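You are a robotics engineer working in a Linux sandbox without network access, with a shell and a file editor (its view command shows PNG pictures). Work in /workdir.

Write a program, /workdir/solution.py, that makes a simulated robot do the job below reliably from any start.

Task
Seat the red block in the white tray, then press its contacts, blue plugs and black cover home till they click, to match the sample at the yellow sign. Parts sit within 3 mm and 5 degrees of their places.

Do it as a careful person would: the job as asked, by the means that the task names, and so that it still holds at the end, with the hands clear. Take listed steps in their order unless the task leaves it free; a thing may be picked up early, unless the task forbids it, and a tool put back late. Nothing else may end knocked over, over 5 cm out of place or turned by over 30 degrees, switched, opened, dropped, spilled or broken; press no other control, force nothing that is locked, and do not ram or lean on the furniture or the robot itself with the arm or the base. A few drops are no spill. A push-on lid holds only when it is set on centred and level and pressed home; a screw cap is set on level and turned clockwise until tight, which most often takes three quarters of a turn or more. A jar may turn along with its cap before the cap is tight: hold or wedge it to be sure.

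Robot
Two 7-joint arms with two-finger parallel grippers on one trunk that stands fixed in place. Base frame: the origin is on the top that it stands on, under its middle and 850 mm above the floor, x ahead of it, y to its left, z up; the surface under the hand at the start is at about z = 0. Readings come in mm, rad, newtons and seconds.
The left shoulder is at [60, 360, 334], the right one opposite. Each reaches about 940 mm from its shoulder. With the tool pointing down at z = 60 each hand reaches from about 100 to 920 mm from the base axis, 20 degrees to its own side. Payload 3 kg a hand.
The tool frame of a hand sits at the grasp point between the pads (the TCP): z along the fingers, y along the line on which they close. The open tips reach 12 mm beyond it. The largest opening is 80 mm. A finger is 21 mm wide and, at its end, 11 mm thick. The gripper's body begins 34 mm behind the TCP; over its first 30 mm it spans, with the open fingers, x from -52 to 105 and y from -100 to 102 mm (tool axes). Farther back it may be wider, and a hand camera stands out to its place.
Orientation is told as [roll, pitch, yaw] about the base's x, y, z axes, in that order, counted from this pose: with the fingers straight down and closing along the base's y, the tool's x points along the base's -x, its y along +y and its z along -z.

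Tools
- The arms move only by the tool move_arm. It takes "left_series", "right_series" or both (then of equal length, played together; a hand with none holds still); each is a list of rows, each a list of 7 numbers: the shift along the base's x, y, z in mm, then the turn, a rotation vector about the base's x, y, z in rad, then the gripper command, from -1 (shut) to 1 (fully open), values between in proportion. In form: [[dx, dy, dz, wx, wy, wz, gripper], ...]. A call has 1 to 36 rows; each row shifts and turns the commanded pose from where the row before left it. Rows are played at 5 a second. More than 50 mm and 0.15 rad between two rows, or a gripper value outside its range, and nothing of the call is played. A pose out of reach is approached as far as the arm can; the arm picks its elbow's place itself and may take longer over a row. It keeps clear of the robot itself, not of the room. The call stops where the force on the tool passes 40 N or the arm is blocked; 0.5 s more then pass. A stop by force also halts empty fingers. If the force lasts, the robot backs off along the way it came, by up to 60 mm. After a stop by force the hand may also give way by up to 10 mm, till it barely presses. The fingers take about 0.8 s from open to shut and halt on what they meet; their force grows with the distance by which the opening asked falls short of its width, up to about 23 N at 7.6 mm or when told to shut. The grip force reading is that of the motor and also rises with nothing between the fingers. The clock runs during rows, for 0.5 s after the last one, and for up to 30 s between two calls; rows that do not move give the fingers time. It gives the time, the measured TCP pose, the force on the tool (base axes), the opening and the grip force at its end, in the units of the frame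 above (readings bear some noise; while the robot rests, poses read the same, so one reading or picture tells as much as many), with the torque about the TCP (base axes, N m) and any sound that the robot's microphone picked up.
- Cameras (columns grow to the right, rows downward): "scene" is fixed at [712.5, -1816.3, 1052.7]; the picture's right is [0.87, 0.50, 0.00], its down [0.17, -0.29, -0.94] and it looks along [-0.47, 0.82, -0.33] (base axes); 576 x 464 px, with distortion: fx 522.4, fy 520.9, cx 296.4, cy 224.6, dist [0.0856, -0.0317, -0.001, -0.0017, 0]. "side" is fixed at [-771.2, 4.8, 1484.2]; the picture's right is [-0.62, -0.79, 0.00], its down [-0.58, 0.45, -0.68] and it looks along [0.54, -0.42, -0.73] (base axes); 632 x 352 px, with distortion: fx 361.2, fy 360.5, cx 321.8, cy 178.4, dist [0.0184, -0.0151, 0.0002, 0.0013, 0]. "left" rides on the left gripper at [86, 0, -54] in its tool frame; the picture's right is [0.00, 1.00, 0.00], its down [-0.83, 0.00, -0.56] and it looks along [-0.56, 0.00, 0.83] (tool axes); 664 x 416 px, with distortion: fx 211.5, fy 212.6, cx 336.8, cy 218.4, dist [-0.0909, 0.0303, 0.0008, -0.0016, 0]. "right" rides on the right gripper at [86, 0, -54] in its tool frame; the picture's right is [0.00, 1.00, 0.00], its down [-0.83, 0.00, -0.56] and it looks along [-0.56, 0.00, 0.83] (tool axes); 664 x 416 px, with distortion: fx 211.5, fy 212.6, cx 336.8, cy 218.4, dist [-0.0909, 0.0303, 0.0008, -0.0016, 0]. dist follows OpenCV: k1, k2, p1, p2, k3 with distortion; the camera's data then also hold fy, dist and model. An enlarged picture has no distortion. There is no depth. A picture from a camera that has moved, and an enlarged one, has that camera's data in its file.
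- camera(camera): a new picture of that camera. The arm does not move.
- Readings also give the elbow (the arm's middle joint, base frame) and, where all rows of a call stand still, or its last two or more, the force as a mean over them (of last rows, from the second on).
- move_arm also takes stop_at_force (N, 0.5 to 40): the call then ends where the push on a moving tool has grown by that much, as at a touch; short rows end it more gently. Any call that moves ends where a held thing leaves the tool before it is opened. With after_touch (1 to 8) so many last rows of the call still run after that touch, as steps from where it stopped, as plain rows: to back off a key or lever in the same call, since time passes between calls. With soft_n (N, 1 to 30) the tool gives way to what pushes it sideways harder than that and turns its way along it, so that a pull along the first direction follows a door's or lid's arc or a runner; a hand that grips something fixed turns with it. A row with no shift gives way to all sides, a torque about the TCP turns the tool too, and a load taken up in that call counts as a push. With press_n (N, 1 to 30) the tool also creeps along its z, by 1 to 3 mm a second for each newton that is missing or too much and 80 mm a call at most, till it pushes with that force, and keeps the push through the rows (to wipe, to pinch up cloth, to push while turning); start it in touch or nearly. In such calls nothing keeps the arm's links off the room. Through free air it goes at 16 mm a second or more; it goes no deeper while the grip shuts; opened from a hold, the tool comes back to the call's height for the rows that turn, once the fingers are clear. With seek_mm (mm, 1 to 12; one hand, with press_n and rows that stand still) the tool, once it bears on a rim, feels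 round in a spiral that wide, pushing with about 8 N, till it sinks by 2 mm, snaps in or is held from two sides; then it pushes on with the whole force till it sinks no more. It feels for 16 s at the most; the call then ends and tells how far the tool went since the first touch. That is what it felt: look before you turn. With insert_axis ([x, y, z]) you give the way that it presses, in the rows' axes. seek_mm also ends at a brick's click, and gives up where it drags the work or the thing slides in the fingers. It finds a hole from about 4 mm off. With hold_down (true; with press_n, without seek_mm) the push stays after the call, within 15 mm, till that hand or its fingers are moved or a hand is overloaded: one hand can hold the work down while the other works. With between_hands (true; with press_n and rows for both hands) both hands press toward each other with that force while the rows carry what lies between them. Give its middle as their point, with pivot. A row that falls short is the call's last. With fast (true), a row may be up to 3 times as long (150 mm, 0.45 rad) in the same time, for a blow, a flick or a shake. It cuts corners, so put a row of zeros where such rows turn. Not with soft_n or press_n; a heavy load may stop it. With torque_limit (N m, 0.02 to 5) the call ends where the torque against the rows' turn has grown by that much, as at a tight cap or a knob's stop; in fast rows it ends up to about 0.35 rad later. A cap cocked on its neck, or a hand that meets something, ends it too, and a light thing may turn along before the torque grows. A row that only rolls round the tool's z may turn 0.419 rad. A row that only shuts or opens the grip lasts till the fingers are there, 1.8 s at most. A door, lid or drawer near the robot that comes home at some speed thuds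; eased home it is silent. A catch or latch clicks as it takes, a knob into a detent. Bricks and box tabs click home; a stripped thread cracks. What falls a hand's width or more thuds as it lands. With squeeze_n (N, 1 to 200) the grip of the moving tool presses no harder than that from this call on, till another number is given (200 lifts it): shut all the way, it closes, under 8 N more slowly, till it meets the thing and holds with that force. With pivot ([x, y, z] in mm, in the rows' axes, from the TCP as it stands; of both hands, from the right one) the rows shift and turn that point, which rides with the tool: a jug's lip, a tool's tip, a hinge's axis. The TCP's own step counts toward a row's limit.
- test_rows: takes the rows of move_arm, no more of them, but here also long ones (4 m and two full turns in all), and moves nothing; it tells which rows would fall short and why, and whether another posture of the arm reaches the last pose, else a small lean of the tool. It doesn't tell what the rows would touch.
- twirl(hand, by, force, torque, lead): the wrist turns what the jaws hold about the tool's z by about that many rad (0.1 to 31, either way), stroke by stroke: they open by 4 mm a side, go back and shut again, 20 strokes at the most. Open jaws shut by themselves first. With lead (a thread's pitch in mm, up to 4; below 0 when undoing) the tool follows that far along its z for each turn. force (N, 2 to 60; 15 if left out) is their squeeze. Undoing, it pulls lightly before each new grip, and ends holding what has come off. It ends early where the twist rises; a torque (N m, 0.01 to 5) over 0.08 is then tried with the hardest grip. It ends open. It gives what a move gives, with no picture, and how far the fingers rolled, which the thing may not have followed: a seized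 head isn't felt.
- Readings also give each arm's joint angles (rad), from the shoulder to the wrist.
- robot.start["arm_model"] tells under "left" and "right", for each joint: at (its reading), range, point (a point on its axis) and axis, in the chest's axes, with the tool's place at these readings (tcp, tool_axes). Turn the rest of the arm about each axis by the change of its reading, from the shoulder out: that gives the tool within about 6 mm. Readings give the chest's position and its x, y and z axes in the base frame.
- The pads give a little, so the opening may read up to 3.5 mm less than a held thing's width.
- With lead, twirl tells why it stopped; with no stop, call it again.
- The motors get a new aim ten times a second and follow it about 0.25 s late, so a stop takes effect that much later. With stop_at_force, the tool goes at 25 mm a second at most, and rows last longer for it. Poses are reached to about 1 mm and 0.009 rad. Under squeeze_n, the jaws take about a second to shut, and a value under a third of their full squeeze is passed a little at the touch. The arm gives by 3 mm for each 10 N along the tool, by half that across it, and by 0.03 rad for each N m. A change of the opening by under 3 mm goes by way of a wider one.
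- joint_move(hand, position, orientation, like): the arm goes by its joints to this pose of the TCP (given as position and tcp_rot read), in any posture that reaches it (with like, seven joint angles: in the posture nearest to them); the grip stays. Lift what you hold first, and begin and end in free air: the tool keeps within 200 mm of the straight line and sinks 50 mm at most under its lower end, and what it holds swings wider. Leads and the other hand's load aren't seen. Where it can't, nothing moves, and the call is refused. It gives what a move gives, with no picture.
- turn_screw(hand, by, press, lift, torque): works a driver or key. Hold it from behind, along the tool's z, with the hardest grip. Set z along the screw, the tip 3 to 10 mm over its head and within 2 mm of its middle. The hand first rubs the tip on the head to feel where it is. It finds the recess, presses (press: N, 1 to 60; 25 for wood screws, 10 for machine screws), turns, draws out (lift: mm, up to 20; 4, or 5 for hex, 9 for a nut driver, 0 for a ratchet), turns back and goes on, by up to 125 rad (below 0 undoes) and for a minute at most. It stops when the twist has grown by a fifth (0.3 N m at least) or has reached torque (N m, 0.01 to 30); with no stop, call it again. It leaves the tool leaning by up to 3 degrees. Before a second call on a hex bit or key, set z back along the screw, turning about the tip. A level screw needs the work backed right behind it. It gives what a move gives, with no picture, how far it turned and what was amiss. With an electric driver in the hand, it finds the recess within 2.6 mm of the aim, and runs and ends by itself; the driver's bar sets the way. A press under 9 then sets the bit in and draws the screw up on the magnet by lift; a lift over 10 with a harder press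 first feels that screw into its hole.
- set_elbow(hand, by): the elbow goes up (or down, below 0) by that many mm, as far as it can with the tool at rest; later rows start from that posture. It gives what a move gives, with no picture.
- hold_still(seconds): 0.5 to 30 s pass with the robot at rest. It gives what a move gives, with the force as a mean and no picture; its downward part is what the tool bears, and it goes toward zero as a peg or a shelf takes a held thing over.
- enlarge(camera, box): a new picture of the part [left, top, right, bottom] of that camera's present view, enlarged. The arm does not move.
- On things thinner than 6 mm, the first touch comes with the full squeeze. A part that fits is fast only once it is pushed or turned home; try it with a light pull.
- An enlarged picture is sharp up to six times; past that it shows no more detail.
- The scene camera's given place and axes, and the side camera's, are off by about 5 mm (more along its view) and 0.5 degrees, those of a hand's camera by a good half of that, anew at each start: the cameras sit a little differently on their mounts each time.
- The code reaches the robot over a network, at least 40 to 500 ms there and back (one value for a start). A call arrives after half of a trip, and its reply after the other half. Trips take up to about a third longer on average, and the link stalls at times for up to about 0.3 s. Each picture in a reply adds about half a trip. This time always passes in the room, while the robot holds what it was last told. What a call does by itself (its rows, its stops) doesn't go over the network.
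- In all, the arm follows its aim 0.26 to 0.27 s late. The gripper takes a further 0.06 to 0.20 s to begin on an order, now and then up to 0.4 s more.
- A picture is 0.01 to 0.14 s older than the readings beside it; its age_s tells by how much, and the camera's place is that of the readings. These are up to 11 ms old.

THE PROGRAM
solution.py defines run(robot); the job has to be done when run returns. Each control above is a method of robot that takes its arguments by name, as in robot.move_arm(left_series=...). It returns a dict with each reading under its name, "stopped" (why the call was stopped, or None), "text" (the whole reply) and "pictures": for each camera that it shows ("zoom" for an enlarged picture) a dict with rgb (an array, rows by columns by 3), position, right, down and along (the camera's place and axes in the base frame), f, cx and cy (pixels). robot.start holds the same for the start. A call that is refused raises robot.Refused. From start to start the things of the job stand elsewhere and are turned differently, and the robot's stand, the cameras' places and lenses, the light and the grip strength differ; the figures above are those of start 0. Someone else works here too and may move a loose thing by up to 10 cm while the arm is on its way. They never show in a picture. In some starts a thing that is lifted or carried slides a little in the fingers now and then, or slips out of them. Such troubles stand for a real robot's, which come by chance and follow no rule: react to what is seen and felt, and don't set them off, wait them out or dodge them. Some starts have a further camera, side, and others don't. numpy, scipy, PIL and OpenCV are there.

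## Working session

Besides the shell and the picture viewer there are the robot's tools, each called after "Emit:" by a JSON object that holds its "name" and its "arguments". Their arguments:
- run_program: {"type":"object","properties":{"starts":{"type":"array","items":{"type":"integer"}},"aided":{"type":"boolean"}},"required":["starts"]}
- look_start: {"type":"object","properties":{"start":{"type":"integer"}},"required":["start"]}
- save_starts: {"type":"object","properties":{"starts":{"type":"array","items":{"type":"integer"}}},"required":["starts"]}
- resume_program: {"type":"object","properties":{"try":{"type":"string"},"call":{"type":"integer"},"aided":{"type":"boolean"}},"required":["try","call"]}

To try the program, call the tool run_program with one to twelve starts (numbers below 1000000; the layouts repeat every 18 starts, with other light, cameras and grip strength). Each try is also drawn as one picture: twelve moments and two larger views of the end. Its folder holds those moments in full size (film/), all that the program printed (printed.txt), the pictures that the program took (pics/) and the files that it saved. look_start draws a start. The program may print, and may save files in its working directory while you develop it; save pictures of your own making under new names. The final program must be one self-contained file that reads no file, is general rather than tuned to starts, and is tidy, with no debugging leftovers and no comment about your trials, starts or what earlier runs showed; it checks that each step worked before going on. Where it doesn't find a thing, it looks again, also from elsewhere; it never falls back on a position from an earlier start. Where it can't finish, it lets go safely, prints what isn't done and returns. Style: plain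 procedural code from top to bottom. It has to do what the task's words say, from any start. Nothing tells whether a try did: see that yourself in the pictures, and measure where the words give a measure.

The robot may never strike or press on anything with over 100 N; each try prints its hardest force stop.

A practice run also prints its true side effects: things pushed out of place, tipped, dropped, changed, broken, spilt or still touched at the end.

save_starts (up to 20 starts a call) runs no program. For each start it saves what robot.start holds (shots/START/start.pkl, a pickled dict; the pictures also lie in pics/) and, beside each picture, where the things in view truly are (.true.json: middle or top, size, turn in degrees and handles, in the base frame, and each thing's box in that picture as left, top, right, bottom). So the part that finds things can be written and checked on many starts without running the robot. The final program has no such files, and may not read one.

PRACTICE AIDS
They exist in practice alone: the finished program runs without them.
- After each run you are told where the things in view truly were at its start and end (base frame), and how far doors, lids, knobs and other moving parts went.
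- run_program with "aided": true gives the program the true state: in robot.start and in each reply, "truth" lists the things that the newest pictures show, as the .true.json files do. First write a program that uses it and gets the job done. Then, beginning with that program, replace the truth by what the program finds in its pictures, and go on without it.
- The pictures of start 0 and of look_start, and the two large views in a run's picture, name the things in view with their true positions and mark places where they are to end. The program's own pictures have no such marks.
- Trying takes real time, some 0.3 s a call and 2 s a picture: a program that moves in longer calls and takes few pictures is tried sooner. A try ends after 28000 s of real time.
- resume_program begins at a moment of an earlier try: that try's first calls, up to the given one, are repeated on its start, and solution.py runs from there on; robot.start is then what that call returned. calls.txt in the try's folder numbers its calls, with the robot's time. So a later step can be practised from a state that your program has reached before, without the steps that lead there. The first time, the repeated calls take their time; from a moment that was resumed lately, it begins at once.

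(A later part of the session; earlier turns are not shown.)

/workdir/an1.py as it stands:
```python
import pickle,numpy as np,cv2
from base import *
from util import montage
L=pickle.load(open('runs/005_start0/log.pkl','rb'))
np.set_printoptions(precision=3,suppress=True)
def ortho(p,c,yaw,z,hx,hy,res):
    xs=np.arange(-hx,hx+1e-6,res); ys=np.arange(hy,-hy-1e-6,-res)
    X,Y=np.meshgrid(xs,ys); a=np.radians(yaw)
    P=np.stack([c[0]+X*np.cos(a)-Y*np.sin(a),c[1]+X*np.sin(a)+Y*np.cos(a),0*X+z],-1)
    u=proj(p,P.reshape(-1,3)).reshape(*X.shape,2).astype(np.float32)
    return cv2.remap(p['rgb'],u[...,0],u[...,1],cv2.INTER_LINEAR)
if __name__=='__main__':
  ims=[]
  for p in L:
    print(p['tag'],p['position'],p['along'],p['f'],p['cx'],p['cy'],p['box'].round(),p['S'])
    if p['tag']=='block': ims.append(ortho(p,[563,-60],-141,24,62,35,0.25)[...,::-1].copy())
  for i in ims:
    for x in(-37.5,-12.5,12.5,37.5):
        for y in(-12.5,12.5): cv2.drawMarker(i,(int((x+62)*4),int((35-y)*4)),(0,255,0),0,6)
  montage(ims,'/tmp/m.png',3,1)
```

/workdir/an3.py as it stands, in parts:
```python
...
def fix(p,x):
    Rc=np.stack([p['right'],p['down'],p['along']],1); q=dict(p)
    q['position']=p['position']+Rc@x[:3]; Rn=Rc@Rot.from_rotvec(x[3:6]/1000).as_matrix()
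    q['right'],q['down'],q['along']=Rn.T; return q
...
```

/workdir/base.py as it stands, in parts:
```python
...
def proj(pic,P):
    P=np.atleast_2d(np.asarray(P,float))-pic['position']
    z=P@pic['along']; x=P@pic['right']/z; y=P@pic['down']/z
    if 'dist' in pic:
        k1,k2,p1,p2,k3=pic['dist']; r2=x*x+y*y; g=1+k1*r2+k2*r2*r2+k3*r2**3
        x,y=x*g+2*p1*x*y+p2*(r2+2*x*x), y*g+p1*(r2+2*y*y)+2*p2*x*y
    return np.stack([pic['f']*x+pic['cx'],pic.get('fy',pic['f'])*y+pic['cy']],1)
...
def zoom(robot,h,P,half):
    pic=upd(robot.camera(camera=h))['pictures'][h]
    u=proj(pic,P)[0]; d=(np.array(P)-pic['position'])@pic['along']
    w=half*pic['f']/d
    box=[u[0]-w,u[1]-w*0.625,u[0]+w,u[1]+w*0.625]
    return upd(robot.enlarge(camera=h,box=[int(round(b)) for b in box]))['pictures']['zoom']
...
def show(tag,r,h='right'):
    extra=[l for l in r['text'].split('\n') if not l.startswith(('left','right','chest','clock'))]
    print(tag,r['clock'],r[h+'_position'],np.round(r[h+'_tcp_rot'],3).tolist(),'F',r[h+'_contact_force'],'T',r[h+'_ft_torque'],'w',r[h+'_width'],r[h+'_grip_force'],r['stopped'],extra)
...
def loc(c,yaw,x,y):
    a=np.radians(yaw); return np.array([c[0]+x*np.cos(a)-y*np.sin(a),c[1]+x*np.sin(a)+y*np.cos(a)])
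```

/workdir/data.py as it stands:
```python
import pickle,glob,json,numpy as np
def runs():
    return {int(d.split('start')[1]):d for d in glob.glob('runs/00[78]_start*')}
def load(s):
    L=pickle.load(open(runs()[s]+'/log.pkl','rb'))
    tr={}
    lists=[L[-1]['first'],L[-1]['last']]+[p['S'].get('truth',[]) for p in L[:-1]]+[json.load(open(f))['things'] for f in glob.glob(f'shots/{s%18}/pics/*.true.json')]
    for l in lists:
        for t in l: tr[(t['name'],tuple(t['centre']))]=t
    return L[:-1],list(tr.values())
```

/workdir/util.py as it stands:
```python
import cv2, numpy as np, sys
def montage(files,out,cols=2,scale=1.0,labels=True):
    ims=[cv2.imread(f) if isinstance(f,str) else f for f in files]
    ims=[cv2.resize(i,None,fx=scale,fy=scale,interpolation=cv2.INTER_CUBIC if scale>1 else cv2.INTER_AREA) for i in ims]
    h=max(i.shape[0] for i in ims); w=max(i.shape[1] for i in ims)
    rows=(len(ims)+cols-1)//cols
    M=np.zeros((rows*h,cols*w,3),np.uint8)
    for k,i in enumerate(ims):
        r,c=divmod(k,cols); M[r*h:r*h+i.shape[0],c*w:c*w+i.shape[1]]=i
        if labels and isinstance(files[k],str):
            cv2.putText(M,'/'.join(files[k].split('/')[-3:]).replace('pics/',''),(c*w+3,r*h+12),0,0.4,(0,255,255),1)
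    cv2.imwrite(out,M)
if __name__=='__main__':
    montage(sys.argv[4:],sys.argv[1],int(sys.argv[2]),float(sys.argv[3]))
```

View /tmp/m.png

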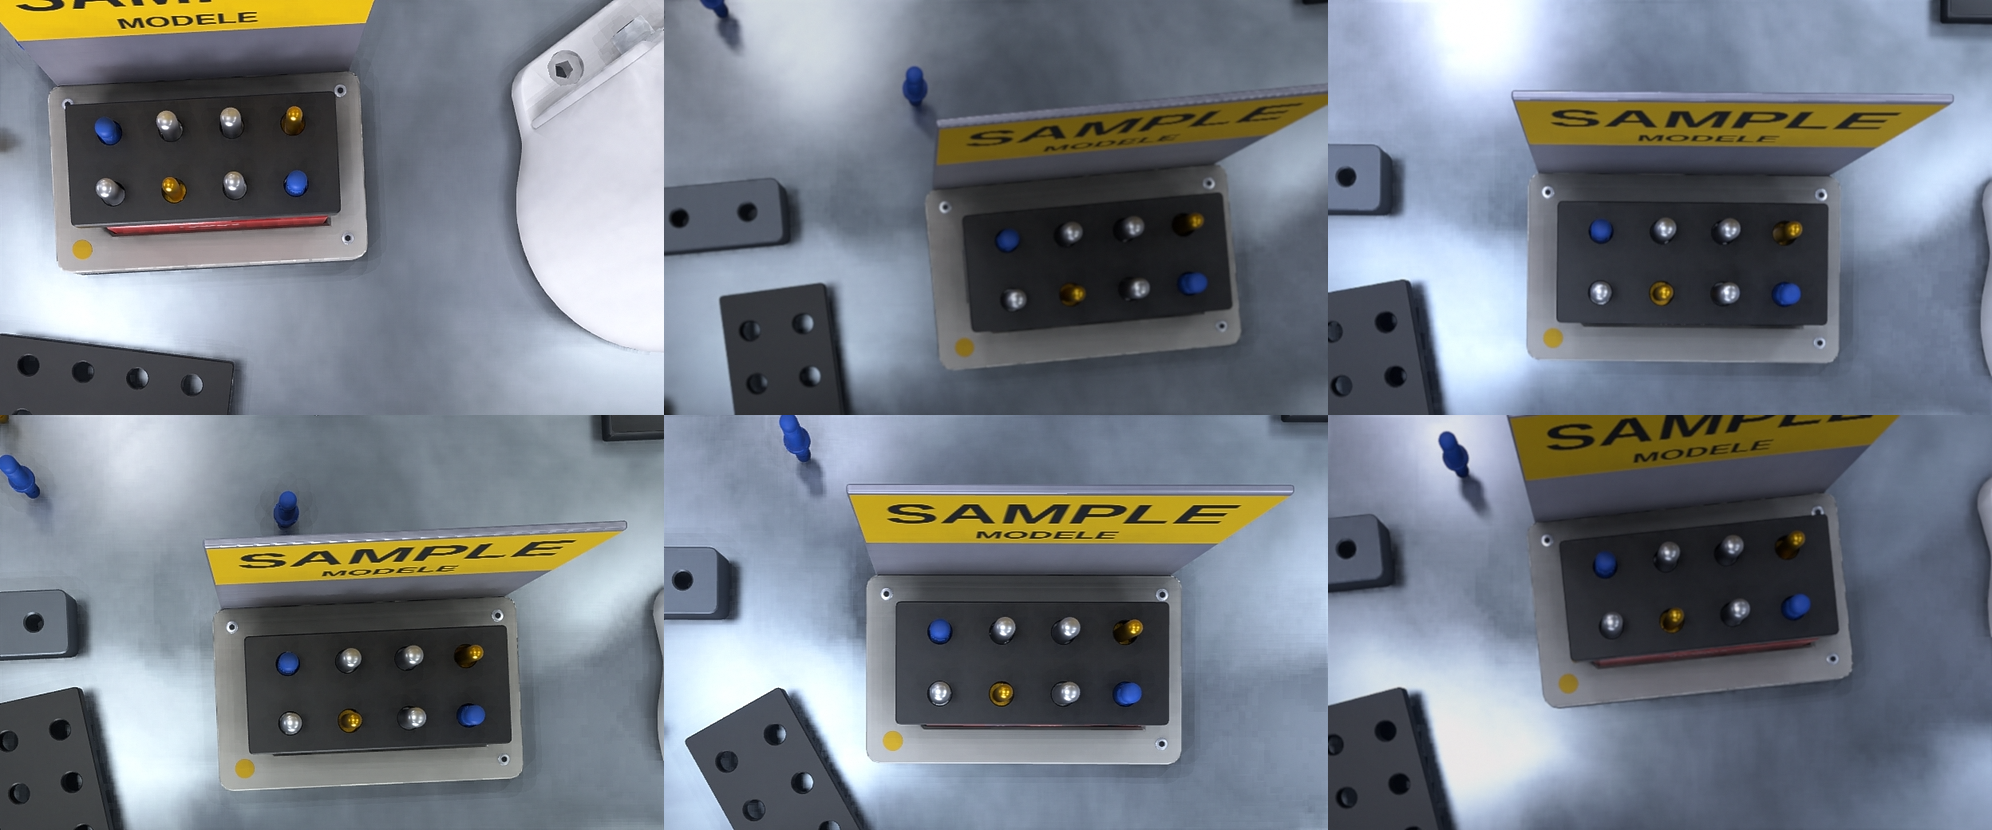

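```bash
cd /workdir; cat > an5.py <<'E'
from an3 import *
C=pickle.load(open('cal.pkl','rb'))
def ray(p,u,v):
    d=p['along']+p['right']*(u-p['cx'])/p['f']+p['down']*(v-p['cy'])/p['f']; return d/np.linalg.norm(d)
def local(s,p):
    L,tr=load(s); rk=[t for t in tr if t['name']=='contact rack'][0]
    Q=Rot.from_euler('z',-135,degrees=True).as_matrix(); c=np.array([*loc(rk['centre'],135,265,-40),0])
    q=dict(p); q['position']=Q@(p['position']-c)
    for k in('right','down','along'): q[k]=Q@p[k]
    return q
def get(s,tag,i=0): return local(s,fix([p for p in load(s)[0] if p['tag']==tag][i],C[s]))
def tri(rs):
    A=sum(np.eye(3)-np.outer(d,d) for o,d in rs); b=sum((np.eye(3)-np.outer(d,d))@o for o,d in rs); return np.linalg.solve(A,b)
P={s:get(s,'sample') for s in(2,5,6,7)}
print(tri([(P[s]['position'],ray(P[s],*u)) for s,u in[(5,(185,95)),(7,(183,74)),(6,(205,128)),(2,(273,122))]]))
print(tri([(P[s]['position'],ray(P[s],*u)) for s,u in[(5,(624,99)),(7,(629,75)),(6,(627,109))]]))
def plane(p,O,ex,ey,w,h,res):
    X,Y=np.meshgrid(np.arange(w[0],w[1],res),np.arange(h[1],h[0],-res))
    u=proj(p,(np.array(O)+X[...,None]*ex+Y[...,None]*ey).reshape(-1,3)).reshape(*X.shape,2).astype(np.float32)
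    im=cv2.remap(p['rgb'],u[...,0],u[...,1],cv2.INTER_LINEAR)[...,::-1].copy()
    for x in range(int(np.ceil(w[0]/10))*10,w[1],10):
        for y in range(int(np.ceil(h[0]/10))*10,h[1],10):
            cv2.circle(im,(int((x-w[0])/res),int((h[1]-y)/res)),2 if x%50==0 and y%50==0 else 0,(0,255,0),-1)
    return im
E3=np.eye(3)
L5=pickle.load(open('runs/005_start0/log.pkl','rb')); c0=np.array([1.387,3.897,0.626,1.93,0.358,3.758])
ims=[plane(get(18,'wide2'),[0,45,0],E3[0],E3[2],(-100,100),(0,170),0.35),
     plane(get(18,'tile0',1),[-70,0,0],-E3[1],E3[2],(-100,100),(0,170),0.35),
     plane(fix(L5[0],c0),[500,200,250],-E3[0],E3[2],(-80,120),(-20,150),0.35),
     plane(fix(L5[2],c0),[500,200,250],-E3[0],E3[2],(-120,120),(-20,150),0.35),
     plane(fix(L5[2],c0),[500,148,250],-E3[0],E3[2],(-120,120),(-20,150),0.35),
     plane(fix(L5[0],c0),[500,110,250],-E3[0],E3[2],(-80,120),(-20,150),0.35)]
montage(ims,'/tmp/m.png',3,1)
E
python3 an5.py
```

```text
[-65.777  44.5   119.795]
[ 66.139  43.739 122.905]
```

View /tmp/m.png

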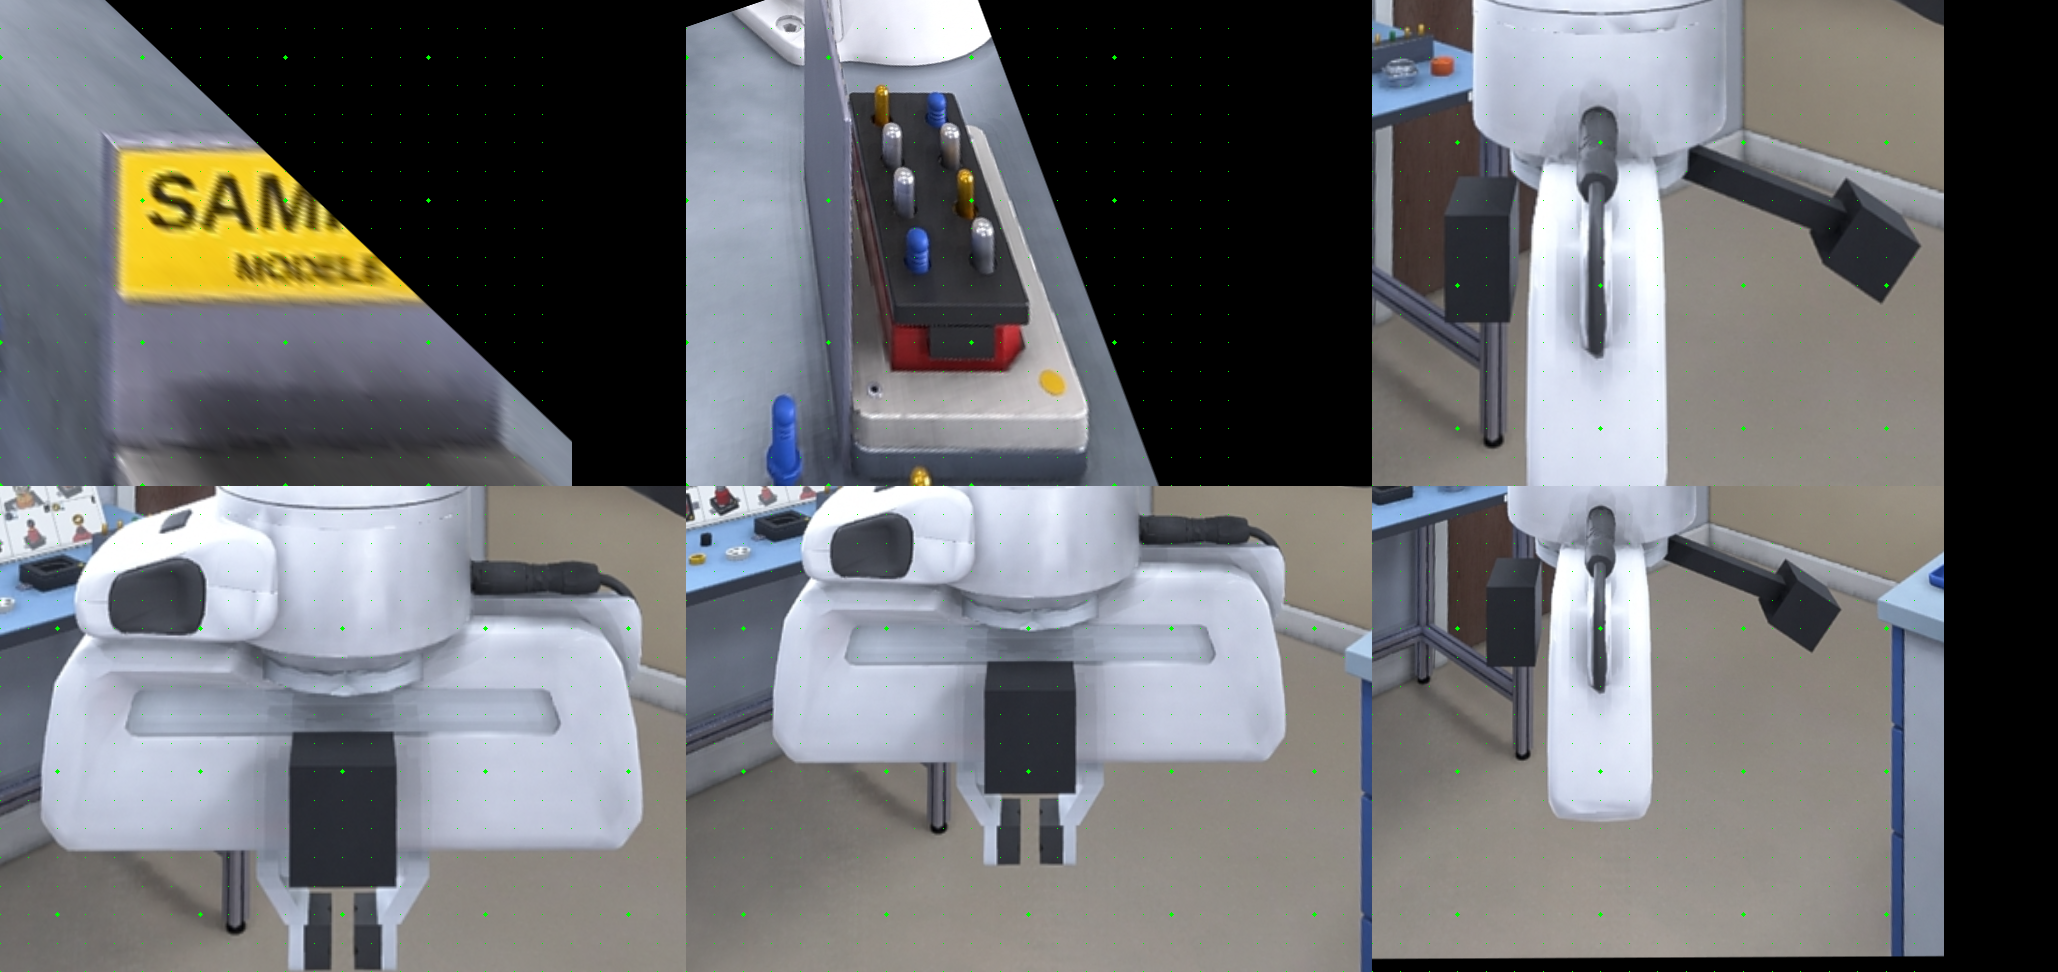

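```bash
mkdir -p /workdir/src; cd /workdir; cat > src/a_head.py <<'E'
"""Assemble the connector: block into the tray, then contacts, plugs and cover, as in the sample.

Units are mm and degrees. A pose is a pair (position, rotation matrix). A box is a pair
(pose, half sizes). Things are found by matching their edges in the hand cameras' pictures.
"""
import cv2
import numpy as np
from scipy import fft, ndimage
from scipy.optimize import least_squares
from scipy.spatial.transform import Rotation

EX, EY, EZ = np.eye(3)
ORIGIN = (np.zeros(3), np.eye(3))
TOOL_DOWN = np.diag([-1.0, 1.0, -1.0])

# The parts, each in its own frame: origin under its middle, yellow key dot towards -x, -y.
SIZE = {"tray": (140, 84, 24), "sample": (140, 84, 24), "block": (104, 50, 24),
        "cover": (111, 50, 20), "rack": (256, 30, 20)}
HOLES = np.array([[x, y, 24.0] for y in (-12.5, 12.5) for x in (-37.5, -12.5, 12.5, 37.5)])
TRAY_MARKS = np.array([[-58, -32, 24.0], [-61, 33, 24.15], [61, 33, 24.15], [61, -33, 24.15]])
KEY_DOT = {"tray": TRAY_MARKS[0], "sample": TRAY_MARKS[0], "block": np.array([-45.6, -17.0, 24.0])}
POCKET_FLOOR = 15.0
COVER_SEAT = 28.0
SHANK, SHANK_RADIUS, COLLAR_TOP, COLLAR_RADIUS = 16.0, 3.4, 18.5, 6.0
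PIN_LENGTH = {"silver": 42.0, "gold": 42.0, "blue": 38.0}
PIN_RADIUS = {"silver": 4.0, "gold": 3.0, "blue": 4.0}


# ---------------------------------------------------------------- geometry

def unit(v):
    return v / np.maximum(np.linalg.norm(v, axis=-1, keepdims=True), 1e-9)


def turn(yaw, pitch=0.0):
    return Rotation.from_euler("ZY", [yaw, pitch], degrees=True).as_matrix()


def heading(v):
    return np.degrees(np.arctan2(v[1], v[0]))


def wrap(angle):
    return (angle + 180.0) % 360.0 - 180.0


def angle_between(a, b):
    return np.degrees(np.arccos(np.clip(unit(a) @ unit(b), -1, 1)))


def swing(a, b):
    """The smallest rotation that takes the direction a to b."""
    return Rotation.from_rotvec(unit(np.cross(a, b)) * angle_between(a, b), degrees=True).as_matrix()


def flat_pose(x, y, z, yaw):
    return np.array([x, y, z], float), turn(yaw)


def place(pose, points):
    return np.asarray(points, float) @ pose[1].T + pose[0]


def local(pose, points):
    return (np.asarray(points, float) - pose[0]) @ pose[1]


def compose(a, b):
    return place(a, b[0]), a[1] @ b[1]


def inverse(pose):
    return -pose[0] @ pose[1], pose[1].T


def shifted(pose, by):
    return pose[0] + by, pose[1]


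def box(pose, low, high):
    low, high = np.array(low, float), np.array(high, float)
    return (place(pose, (low + high) / 2), pose[1]), (high - low) / 2


def corners(body, margin=0.0):
    signs = np.array([[x, y, z] for x in (-1, 1) for y in (-1, 1) for z in (-1, 1)])
    return place(body[0], signs * (body[1] + margin))


def distance_to(bodies, points):
    """The distance of each point from the nearest box, below zero inside one."""
    nearest = np.full(np.shape(points)[:-1], np.inf)
    for pose, half in bodies:
        out = np.abs(local(pose, points)) - half
        gap = np.linalg.norm(np.maximum(out, 0), axis=-1) + np.minimum(out.max(-1), 0)
        nearest = np.minimum(nearest, gap)
    return nearest


def blocked(bodies, eye, points):
    """Tells for each point whether a box lies between it and the eye."""
    hit = np.zeros(points.shape[:-1], bool)
    for pose, half in bodies:
        start, way = local(pose, eye), (points - eye) @ pose[1] + 1e-9
        a, b = (-half - start) / way, (half - start) / way
        enter, leave = np.minimum(a, b).max(-1), np.maximum(a, b).min(-1)
        hit |= (enter < leave) & (enter < 1) & (leave > 0)
    return hit


def finger_boxes(tool, opening):
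    bodies = []
    for side in (-1, 1):
        for inner, outer, front, back in ((0, 11.5, 12, -9), (6, 18, -9, -16), (6, 26, -16, -36)):
            y = sorted([side * (opening / 2 + inner), side * (opening / 2 + outer)])
            bodies.append(box(tool, (-10.5, y[0], back), (10.5, y[1], front)))
    return bodies


def palm_boxes(tool):
    camera = compose(tool, (np.array([92.0, 0, -63.0]), turn(0, -34.0)))
    return [box(tool, (-21, -104, -104), (21, 104, -35)), box(tool, (-53, -17, -82), (-21, 17, -41)),
            box(tool, (21, -8, -100), (85, 8, -68)), box(camera, (-14, -14, -14), (14, 14, 14)),
            box(tool, (-46, -46, -200), (46, 46, -102)), box(tool, (-75, -75, -145), (0, 75, -106))]


def part_boxes(name, pose):
    x, y, z = SIZE[name]
    bodies = [box(pose, (-x / 2, -y / 2, 0), (x / 2, y / 2, z))]
    if name == "sample":
        bodies += [box(pose, (-56, -25, 0), (56, 25, 48)), box(pose, (-42, -17, 0), (42, 17, 65)),
                   box(pose, (-67, 42, 0), (67, 46, 123))]
    return bodies


def pin_boxes(kind, pose):
    r = PIN_RADIUS[kind]
    return [box(pose, (-5.5, -5.5, 0), (5.5, 5.5, COLLAR_TOP)), box(pose, (-r, -r, 0), (r, r, PIN_LENGTH[kind]))]


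E
cat > src/b_vision.py <<'E'
# ---------------------------------------------------------------- pictures

def project(pic, points):
    q = local(pic["pose"], points)
    return q[..., :2] / np.maximum(q[..., 2:], 1.0) * pic["f"] + pic["centre"]


def sample(image, uv):
    flat = uv.reshape(-1, 2).astype(np.float32)
    padded = np.zeros((len(flat) // 1024 + 1, 1024, 2), np.float32)
    padded.reshape(-1, 2)[:len(flat)] = flat
    values = cv2.remap(image, padded, None, cv2.INTER_LINEAR, borderMode=cv2.BORDER_REPLICATE)
    return values.reshape(-1, image.shape[2])[:len(flat)].reshape(uv.shape[:-1] + image.shape[2:])


def in_view(pic, points, screens=()):
    uv = project(pic, points)
    inside = ((uv > 2) & (uv < np.array(pic["rgb"].shape[1::-1]) - 3)).all(-1)
    return inside & ~blocked(pic["screens"] + list(screens), pic["pose"][0], points)


def colours(pics, points, screens=()):
    """The colours at these points, from all pictures that show them."""
    found = [sample(p["rgb"], project(p, points))[in_view(p, points, screens)] for p in pics]
    return np.concatenate(found)


def hue(rgb, name):
    r, g, b = np.moveaxis(rgb, -1, 0)
    lead = {"red": r - 2 * g + b - np.abs(g - b), "gold": np.minimum(r, 1.5 * g) - b, "blue": b - (r + g) / 2}[name]
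    return lead / (rgb.max(-1) + 20.0)


def hue_at(pics, points, name, screens=()):
    rgb = colours(pics, points, screens)
    return float(np.median(hue(rgb, name))) if len(rgb) else 0.0


def edge_field(rgb, blur):
    """The strength and doubled direction of the edge at each pixel, whichever side is brighter."""
    smooth = cv2.GaussianBlur(np.log(rgb + 25.0), (0, 0), blur)
    gx, gy = (cv2.Sobel(smooth, cv2.CV_32F, a, 1 - a, scale=blur / 8) for a in (1, 0))
    xx, yy, xy = (gx * gx).mean(-1), (gy * gy).mean(-1), (gx * gy).mean(-1)
    floor = max(0.018 ** 2, 8 * float(np.median(xx + yy)))
    return np.dstack([xx - yy, 2 * xy]) / (xx + yy + floor)[..., None]


def support(pic, edges, blur, screens=()):
    """How much of these edges the picture shows, and how much of them it could show."""
    points, tangents, weights = edges
    if blur not in pic["fields"]:
        pic["fields"][blur] = edge_field(pic["rgb"], blur)
    normal = unit((np.cross(tangents, points - pic["pose"][0]) @ pic["pose"][1])[..., :2])
    field = sample(pic["fields"][blur], project(pic, points))
    match = field[..., 0] * (normal[..., 0] ** 2 - normal[..., 1] ** 2) + field[..., 1] * 2 * normal.prod(-1)
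    weights = weights * in_view(pic, points, screens)
    return (match * weights).sum(-1), weights.sum(-1)


def quality(pics, model, pose, screens=()):
    shown, total = np.sum([support(p, model(pose, p["pose"][0]), 1.0, screens) for p in pics], axis=0)
    return shown / (total + 5.0)


def fit(pics, model, pose, spread, reaches, screens=()):
    """Moves a pose till the model's edges lie on those in the pictures.

    spread: how far it may be off along and about its own axes; reaches: the search width per round.
    """
    first = pose
    prior = np.diag(1 / np.r_[spread[:3], np.radians(spread[3:])] ** 2)
    for reach in reaches:
        rows, offsets, trust = [], [], []
        for pic in pics:
            eye = pic["pose"][0]
            points, tangents, weights = model(pose, eye)
            keep = (weights > 0) & in_view(pic, points, screens)
            if not keep.any():
                continue
            points, tangents, weights = points[keep], tangents[keep], weights[keep]
            pixel = np.linalg.norm(pose[0] - eye) / pic["f"]
            width = max(reach, 1.5 * pixel)
            steps = np.arange(-np.ceil(2 * width / pixel) - 2, np.ceil(2 * width / pixel) + 3) * pixel / 2
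            normal = unit(np.cross(tangents, points - eye))
            line = points[:, None] + steps[:, None] * normal[:, None]
            profile = sum(sample(pic["rgb"], project(pic, line + k * pixel * tangents[:, None])) for k in (-1, 0, 1))
            slope = ndimage.gaussian_filter1d(np.log(profile / 3 + 25.0), 1.6, axis=1, order=1, mode="nearest")
            slope = np.linalg.norm(slope, axis=-1)
            peak = (slope[:, 1:-1] >= slope[:, :-2]) & (slope[:, 1:-1] > slope[:, 2:])
            best = 1 + (np.sqrt(slope[:, 1:-1]) * peak * np.exp(-(steps[1:-1] / width) ** 2)).argmax(1)
            before, at, after = (slope[np.arange(len(best)), best + k] for k in (-1, 0, 1))
            offsets.append(steps[best] + np.clip((after - before) / (2 * at - before - after + 1e-9), -1, 1) * pixel / 4)
            trust.append(weights * peak.any(1) * at ** 2 / (at ** 2 + 0.015 ** 2) / (0.3 ** 2 + pixel ** 2))
            rows.append(np.hstack([normal @ pose[1], np.cross(points - pose[0], normal) @ pose[1]]))
        if not rows:
            break
        rows, offsets, trust = np.vstack(rows), np.concatenate(offsets), np.concatenate(trust)
        gone = np.r_[local(first, pose[0]), Rotation.from_matrix(first[1].T @ pose[1]).as_rotvec()]
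        step = np.zeros(6)
        for scale in (1.0, 0.5, 0.3, 0.3):
            weight = trust / (1 + ((offsets - rows @ step) / (scale * reach)) ** 2)
            step = np.linalg.solve((rows.T * weight) @ rows + prior, (rows.T * weight) @ offsets - prior @ gone)
        pose = compose(pose, (step[:3], Rotation.from_rotvec(step[3:]).as_matrix()))
    return pose


# ---------------------------------------------------------------- edge models

def polyline(vertices, z, weight=1.0):
    rows = []
    for a, b in zip(np.array(vertices[:-1], float), np.array(vertices[1:], float)):
        length = np.linalg.norm(b - a)
        for t in np.linspace(3, length - 3, int(length / 2.5)):
            rows.append([*(a + t * unit(b - a)), z, *unit(b - a), 0, weight])
    return rows


def rectangle(x, y, z, weight=1.0, key=0.0):
    return polyline([(-x + key, -y), (x, -y), (x, y), (-x, y), (-x, -y + key)] + [(-x + key, -y)] * (key > 0), z, weight)


def rings(centres, radius, z, weight=1.0):
    angles = np.linspace(0, 2 * np.pi, 16, endpoint=False)
    return [[c[0] + radius * np.cos(a), c[1] + radius * np.sin(a), z, -np.sin(a), np.cos(a), 0, weight]
            for c in centres for a in angles]


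EDGES = {
    "tray": rectangle(70, 42, 23.5, 0.5) + rectangle(52.5, 25.5, 23, 1.0, 9.0) + rings([KEY_DOT["tray"]], 4.5, 24, 2.0),
    "sample": rectangle(55.3, 24.8, 48) + rings(HOLES, 4.6, 48, 0.5) + rings([KEY_DOT["tray"]], 4.5, 24, 2.0)
    + polyline([(-70, 42), (-70, -42), (70, -42), (70, 42)], 23.5, 0.5),
    "block": rectangle(51.7, 24.7, 23.6, 0.5, 9.0) + rings(HOLES, 5.0, 24) + rings(HOLES, 3.7, 22.7, 0.5)
    + rings([KEY_DOT["block"]], 1.8, 24),
    "cover": rectangle(55.3, 24.8, 19.8) + rings(HOLES, 5.0, 20),
    "rack": rectangle(127.7, 14.7, 19.7, 0.5) + rings([(x, 0) for x in np.arange(-112, 113, 32)], 4.2, 20),
}


def part_model(name):
    table = np.array(EDGES[name])
    return lambda pose, eye: (place(pose, table[:, :3]), table[:, 3:6] @ pose[1].T, table[:, 6])


def pin_outline(kind, foot, axis, eye):
    """The edges of pins as seen from the eye; foot and axis may hold many pins at once."""
    radius, length = PIN_RADIUS[kind], PIN_LENGTH[kind]
    foot, axis = foot[..., None, :], axis[..., None, :]
    sight = unit(eye - foot - 22 * axis)
    cos = (sight * axis).sum(-1)
    sin = np.sqrt(np.maximum(1 - cos ** 2, 1e-4))
    side = unit(np.cross(axis, sight) + 1e-6)
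    near, up = np.cross(side, axis), np.cross(sight, side)
    pieces = []
    for r, heights, beyond in ((radius, np.linspace(COLLAR_TOP + 2, length - radius, 5), -cos),
                               (SHANK_RADIUS, np.array([2.0, 9.0, 13.0]), cos)):
        h, s = np.tile(heights, 2), np.repeat([-1.0, 1.0], len(heights))
        clear = np.abs(h - (SHANK + COLLAR_TOP) / 2) * sin > 5 * beyond + 1.5 * sin
        pieces.append((foot + h[:, None] * axis + r * s[:, None] * side, axis, 1.5 * sin * clear))
    a = np.radians(np.arange(-75, 76, 25))[:, None]
    pieces.append((foot + (length - radius) * axis + radius * (np.cos(a) * up + np.sin(a) * side),
                   np.cos(a) * side - np.sin(a) * up, 0.8 * (cos > -0.6)))
    a = np.radians(np.arange(15, 360, 30))[:, None]
    front, wide = np.cos(a[:, 0]) > 0, np.abs(np.sin(a[:, 0])) > 0.8
    for h, r, shown in ((COLLAR_TOP, COLLAR_RADIUS, front | wide & (cos > 0) | ~wide & (sin < 0.15)),
                        (SHANK, COLLAR_RADIUS, front & (sin > 0.4) | wide & (cos < 0)),
                        (0.5, SHANK_RADIUS - 0.2, 0.4 * (front & (sin > 0.35)))):
        tangent = np.cos(a) * side - np.sin(a) * near
        seen_length = np.linalg.norm(np.cross(tangent, sight), axis=-1)
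        pieces.append((foot + h * axis + r * (np.cos(a) * near + np.sin(a) * side), tangent, shown * seen_length))
    return (np.concatenate([p for p, _, _ in pieces], -2),
            np.concatenate([np.broadcast_to(t, p.shape) for p, t, _ in pieces], -2),
            np.concatenate([np.broadcast_to(w, p.shape[:-1]) for p, _, w in pieces], -1))


def pin_model(kind):
    return lambda pose, eye: pin_outline(kind, pose[0], pose[1][:, 2], eye)


# ---------------------------------------------------------------- finding things

def ground_grid(centre, half, step, z):
    x, y = np.meshgrid(*(centre[k] + np.arange(-half, half + step / 2, step) for k in (0, 1)))
    return np.dstack([x, y, np.full_like(x, z)])


def peaks(score, count, apart):
    top = (score == ndimage.maximum_filter(score, apart)) & (score > 0)
    order = np.argsort(-score[top])[:count]
    return [tuple(index) for index in np.argwhere(top)[order]]


def part_guesses(pics, name, centre, half, z):
    """The likeliest flat poses of a part, from its top edges in a plan view of all pictures."""
    table = np.array(EDGES[name])
    table = table[table[:, 2] > table[:, 2].max() - 1.2]
    grid = ground_grid(centre, half, 1.0, z + table[:, 2].max())
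    field, views = 0, 0
    for pic in pics:
        seen = ndimage.zoom(in_view(pic, grid[::4, ::4]), 4, order=0)[:len(grid), :len(grid)]
        edges = edge_field(sample(pic["rgb"], project(pic, grid)), 1.0)
        field, views = field + (edges[..., 0] + 1j * edges[..., 1]) * seen, views + seen
    field = ndimage.gaussian_filter(field / np.maximum(views, 1), 1.2)[::2, ::2]
    size = fft.next_fast_len(len(field) + SIZE[name][0] // 4 + 8)
    spectrum = fft.fft2(field.astype(np.complex64), (size, size))
    best, best_yaw = np.zeros(field.shape), np.zeros(field.shape)
    for yaw in np.arange(0, 180, 360 / SIZE[name][0]):
        cell = np.round(table[:, :3] @ turn(yaw).T / 2).astype(int)
        tangent = table[:, 3:6] @ turn(yaw).T
        stamp = np.zeros((size, size), np.complex64)
        np.add.at(stamp, (cell[:, 1], cell[:, 0]), -table[:, 6] * (tangent[:, 0] + 1j * tangent[:, 1]) ** 2)
        score = fft.ifft2(spectrum * np.conj(fft.fft2(stamp))).real[:len(field), :len(field)]
        best_yaw[score > best] = yaw
        best = np.maximum(best, score)
    return [flat_pose(*grid[2 * i, 2 * j, :2], z, best_yaw[i, j]) for i, j in peaks(best, 10, 9)]


def keyed(pics, name, pose):
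    """Of a pose and its half turn, the one that has the yellow dot in its place, and how yellow that is."""
    ring = ground_grid(KEY_DOT[name], 1.0, 1.0, KEY_DOT[name][2]).reshape(-1, 3)
    options = [(pose[0], pose[1] @ turn(a)) for a in (0, 180)]
    yellow = [hue_at(pics, place(p, ring), "gold") for p in options]
    return options[int(np.argmax(yellow))], max(yellow)


def looks_like(pics, name, pose):
    """Whether the colours at this pose are those of the part."""
    top = place(pose, [[x, 0, 48 if name == "sample" else SIZE[name][2]] for x in (-45, -25, 0, 25, 45)])
    if (hue_at(pics, top, "red") > 0.2) != (name == "block"):
        return False
    return name not in ("tray", "sample") or keyed(pics, name, pose)[1] > 0.15


def find_part(pics, name, centre, half, taken=(), z=0.0):
    """The pose of a part within this square and outside the taken boxes, or None."""
    model, best, best_pose = part_model(name), 0.4, None
    for pose in part_guesses(pics, name, centre, half, z):
        if distance_to(taken, pose[0] + 5 * EZ) < 0:
            continue
        pose = fit(pics, model, pose, (5, 5, 0.5, 0.01, 0.01, 5), (3, 2, 1))
        if name in KEY_DOT:
            pose = fit(pics, model, keyed(pics, name, pose)[0], (5, 5, 0.5, 0.01, 0.01, 5), (1.5, 1))
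        score = quality(pics, model, pose)
        if score > best and looks_like(pics, name, pose):
            best, best_pose = score, pose
    return best_pose


E
cat > dev.py <<'E'
import numpy as np,cv2,pickle,time,glob
src=''.join(open(f).read() for f in sorted(glob.glob('src/[ab]_*.py')))
exec(compile(src,'src','exec'))
from data import *
from util import montage
np.set_printoptions(precision=2,suppress=True,linewidth=200)
CAL=pickle.load(open('cal.pkl','rb'))
MOUNT=(np.array([86.2,0,-54.]),np.array([[0,1,0],[-.8264,0,-.563],[-.563,0,.8264]]).T)
def conv(p,x=np.zeros(6),w=80):
    given=(p['position'],Rotation.from_matrix(np.stack([p['right'],p['down'],p['along']],1)).as_matrix())
    tool=compose(given,inverse(MOUNT))
    return dict(rgb=p['rgb'].astype(np.float32),f=p['f'],centre=np.array([p['cx'],p['cy']]),given=given,tool=tool,pose=compose(given,(x[:3],Rotation.from_rotvec(x[3:6]/1000).as_matrix())),fields={},screens=[(b[0],b[1]+2) for b in finger_boxes(tool,w)+palm_boxes(tool)[:1]],tag=p.get('tag'))
def draw(pic,edges,k=1,im=None,col=(0,255,0)):
    if im is None: im=cv2.resize(pic['rgb'].astype(np.uint8)[...,::-1],None,fx=k,fy=k,interpolation=cv2.INTER_CUBIC)
    P,T,w=edges; ok=(w>0)&in_view(pic,P)
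    for u in project(pic,P[ok]): cv2.circle(im,tuple(((u+0.5)*k-0.5).round().astype(int)),1 if k>1 else 0,col,-1)
    return im
NAMES={'tray':'white tray','block':'red block','cover':'black cover','rack':'contact rack'}
def true_pose(tr,name):
    t=[t for t in tr if t['name']==NAMES[name]][0]; return flat_pose(*t['centre'][:2],0,t['yaw'])
E
cat > t1.py <<'E'
from dev import *
import sys
for s in sorted(runs()):
    L,tr=load(s); out=f'{s:2d}'
    t0=time.time()
    pics=[conv(p) for p in L if p['tag']=='over']; c=np.array([400,-80])
    sm=find_part(pics,'sample',c,430); taken=part_boxes('sample',sm) if sm else []
    out+=f" sample {None if sm is None else (*sm[0][:2].round(),round(heading(sm[1][:,0])),round(quality(pics,part_model('sample'),sm),2))}".replace('np.float64','').replace('np.float32','')
    for n in('tray','block','cover','rack'):
        if n=='cover': pics=[conv(p,CAL[s]) for p in L if p['tag'].startswith('wide')]
        p=find_part(pics,n,c,430,taken); T=true_pose(tr,n)
        if p is None: out+=f' | {n} NONE'; continue
        taken=taken+part_boxes(n,p)
        out+=f" | {n} {np.linalg.norm((p[0]-T[0])[:2]):.1f} {wrap(heading(p[1][:,0])-heading(T[1][:,0])):.0f} q{quality(pics,part_model(n),p):.2f}"
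    print(out,f'{time.time()-t0:.0f}s',flush=True)
E
python3 t1.py
```

```text
 1 sample ((202.0), (186.0), 135, (0.65)) | tray 2.0 0 q0.93 | block 4.3 -0 q0.57 | cover 7.0 -179 q0.44 | rack 4.6 0 q0.41 12s
 2 sample ((205.0), (186.0), 135, (0.7)) | tray 5.2 -0 q0.86 | block 2.4 1 q0.79 | cover 1.4 -180 q0.81 | rack 1.8 0 q0.81 10s
 3 sample ((196.0), (191.0), 135, (0.71)) | tray 3.0 0 q0.90 | block 5.1 -0 q0.88 | cover 2.2 179 q0.83 | rack 1.1 -0 q0.76 10s
 4 sample ((278.0), (95.0), 90, (0.71)) | tray 3.4 0 q0.91 | block 2.2 180 q0.74 | cover 3.5 0 q0.82 | rack 1.7 0 q0.85 10s
 5 sample ((196.0), (192.0), 136, (0.66)) | tray 2.0 0 q0.89 | block 3.4 0 q0.88 | cover 0.9 180 q0.82 | rack 0.7 0 q0.82 10s
 6 sample ((200.0), (187.0), 135, (0.72)) | tray 2.2 -0 q0.92 | block 1.2 -1 q0.76 | cover 1.7 180 q0.83 | rack 1.0 0 q0.82 10s
 7 sample ((228.0), (159.0), 135, (0.68)) | tray 2.3 0 q0.90 | block 0.7 -0 q0.86 | cover 1.3 -0 q0.87 | rack 0.5 0 q0.84 12s
 8 sample ((233.0), (219.0), 135, (0.57)) | tray 7.3 -0 q0.87 | block 7.2 -1 q0.86 | cover 3.6 -1 q0.85 | rack 2.0 -0 q0.80 11s
 9 sample ((228.0), (221.0), 135, (0.58)) | tray 6.2 0 q0.91 | block 5.5 1 q0.83 | cover 2.7 180 q0.81 | rack 0.7 0 q0.77 11s
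10 sample ((199.0), (189.0), 135, (0.69)) | tray 5.4 -0 q0.89 | block 5.5 -0 q0.85 | cover 2.6 179 q0.78 | rack 1.7 -1 q0.66 10s
11 sample ((202.0), (192.0), 135, (0.72)) | tray 2.9 -0 q0.91 | block 2.2 -1 q0.84 | cover 0.7 -180 q0.83 | rack 1.2 0 q0.77 10s
12 sample ((198.0), (190.0), 135, (0.68)) | tray 1.5 0 q0.89 | block 2.0 0 q0.85 | cover 3.1 179 q0.67 | rack 1.5 -1 q0.55 11s
13 sample ((201.0), (188.0), 135, (0.71)) | tray 2.1 -0 q0.89 | block 1.3 -0 q0.84 | cover 0.4 -180 q0.83 | rack 0.5 0 q0.77 10s
15 sample ((200.0), (188.0), 135, (0.72)) | tray 2.1 -0 q0.86 | block 4.2 -1 q0.83 | cover 4.4 -179 q0.67 | rack 2.6 1 q0.55 10s
16 sample ((234.0), (229.0), 135, (0.58)) | tray 1.1 -0 q0.86 | block 1.0 -0 q0.83 | cover 0.3 180 q0.78 | rack 0.5 -0 q0.76 10s
18 sample ((197.0), (189.0), 135, (0.63)) | tray 4.0 -0 q0.95 | block 5.7 -1 q0.84 | cover 0.4 -180 q0.82 | rack 0.6 -0 q0.74 10s
```

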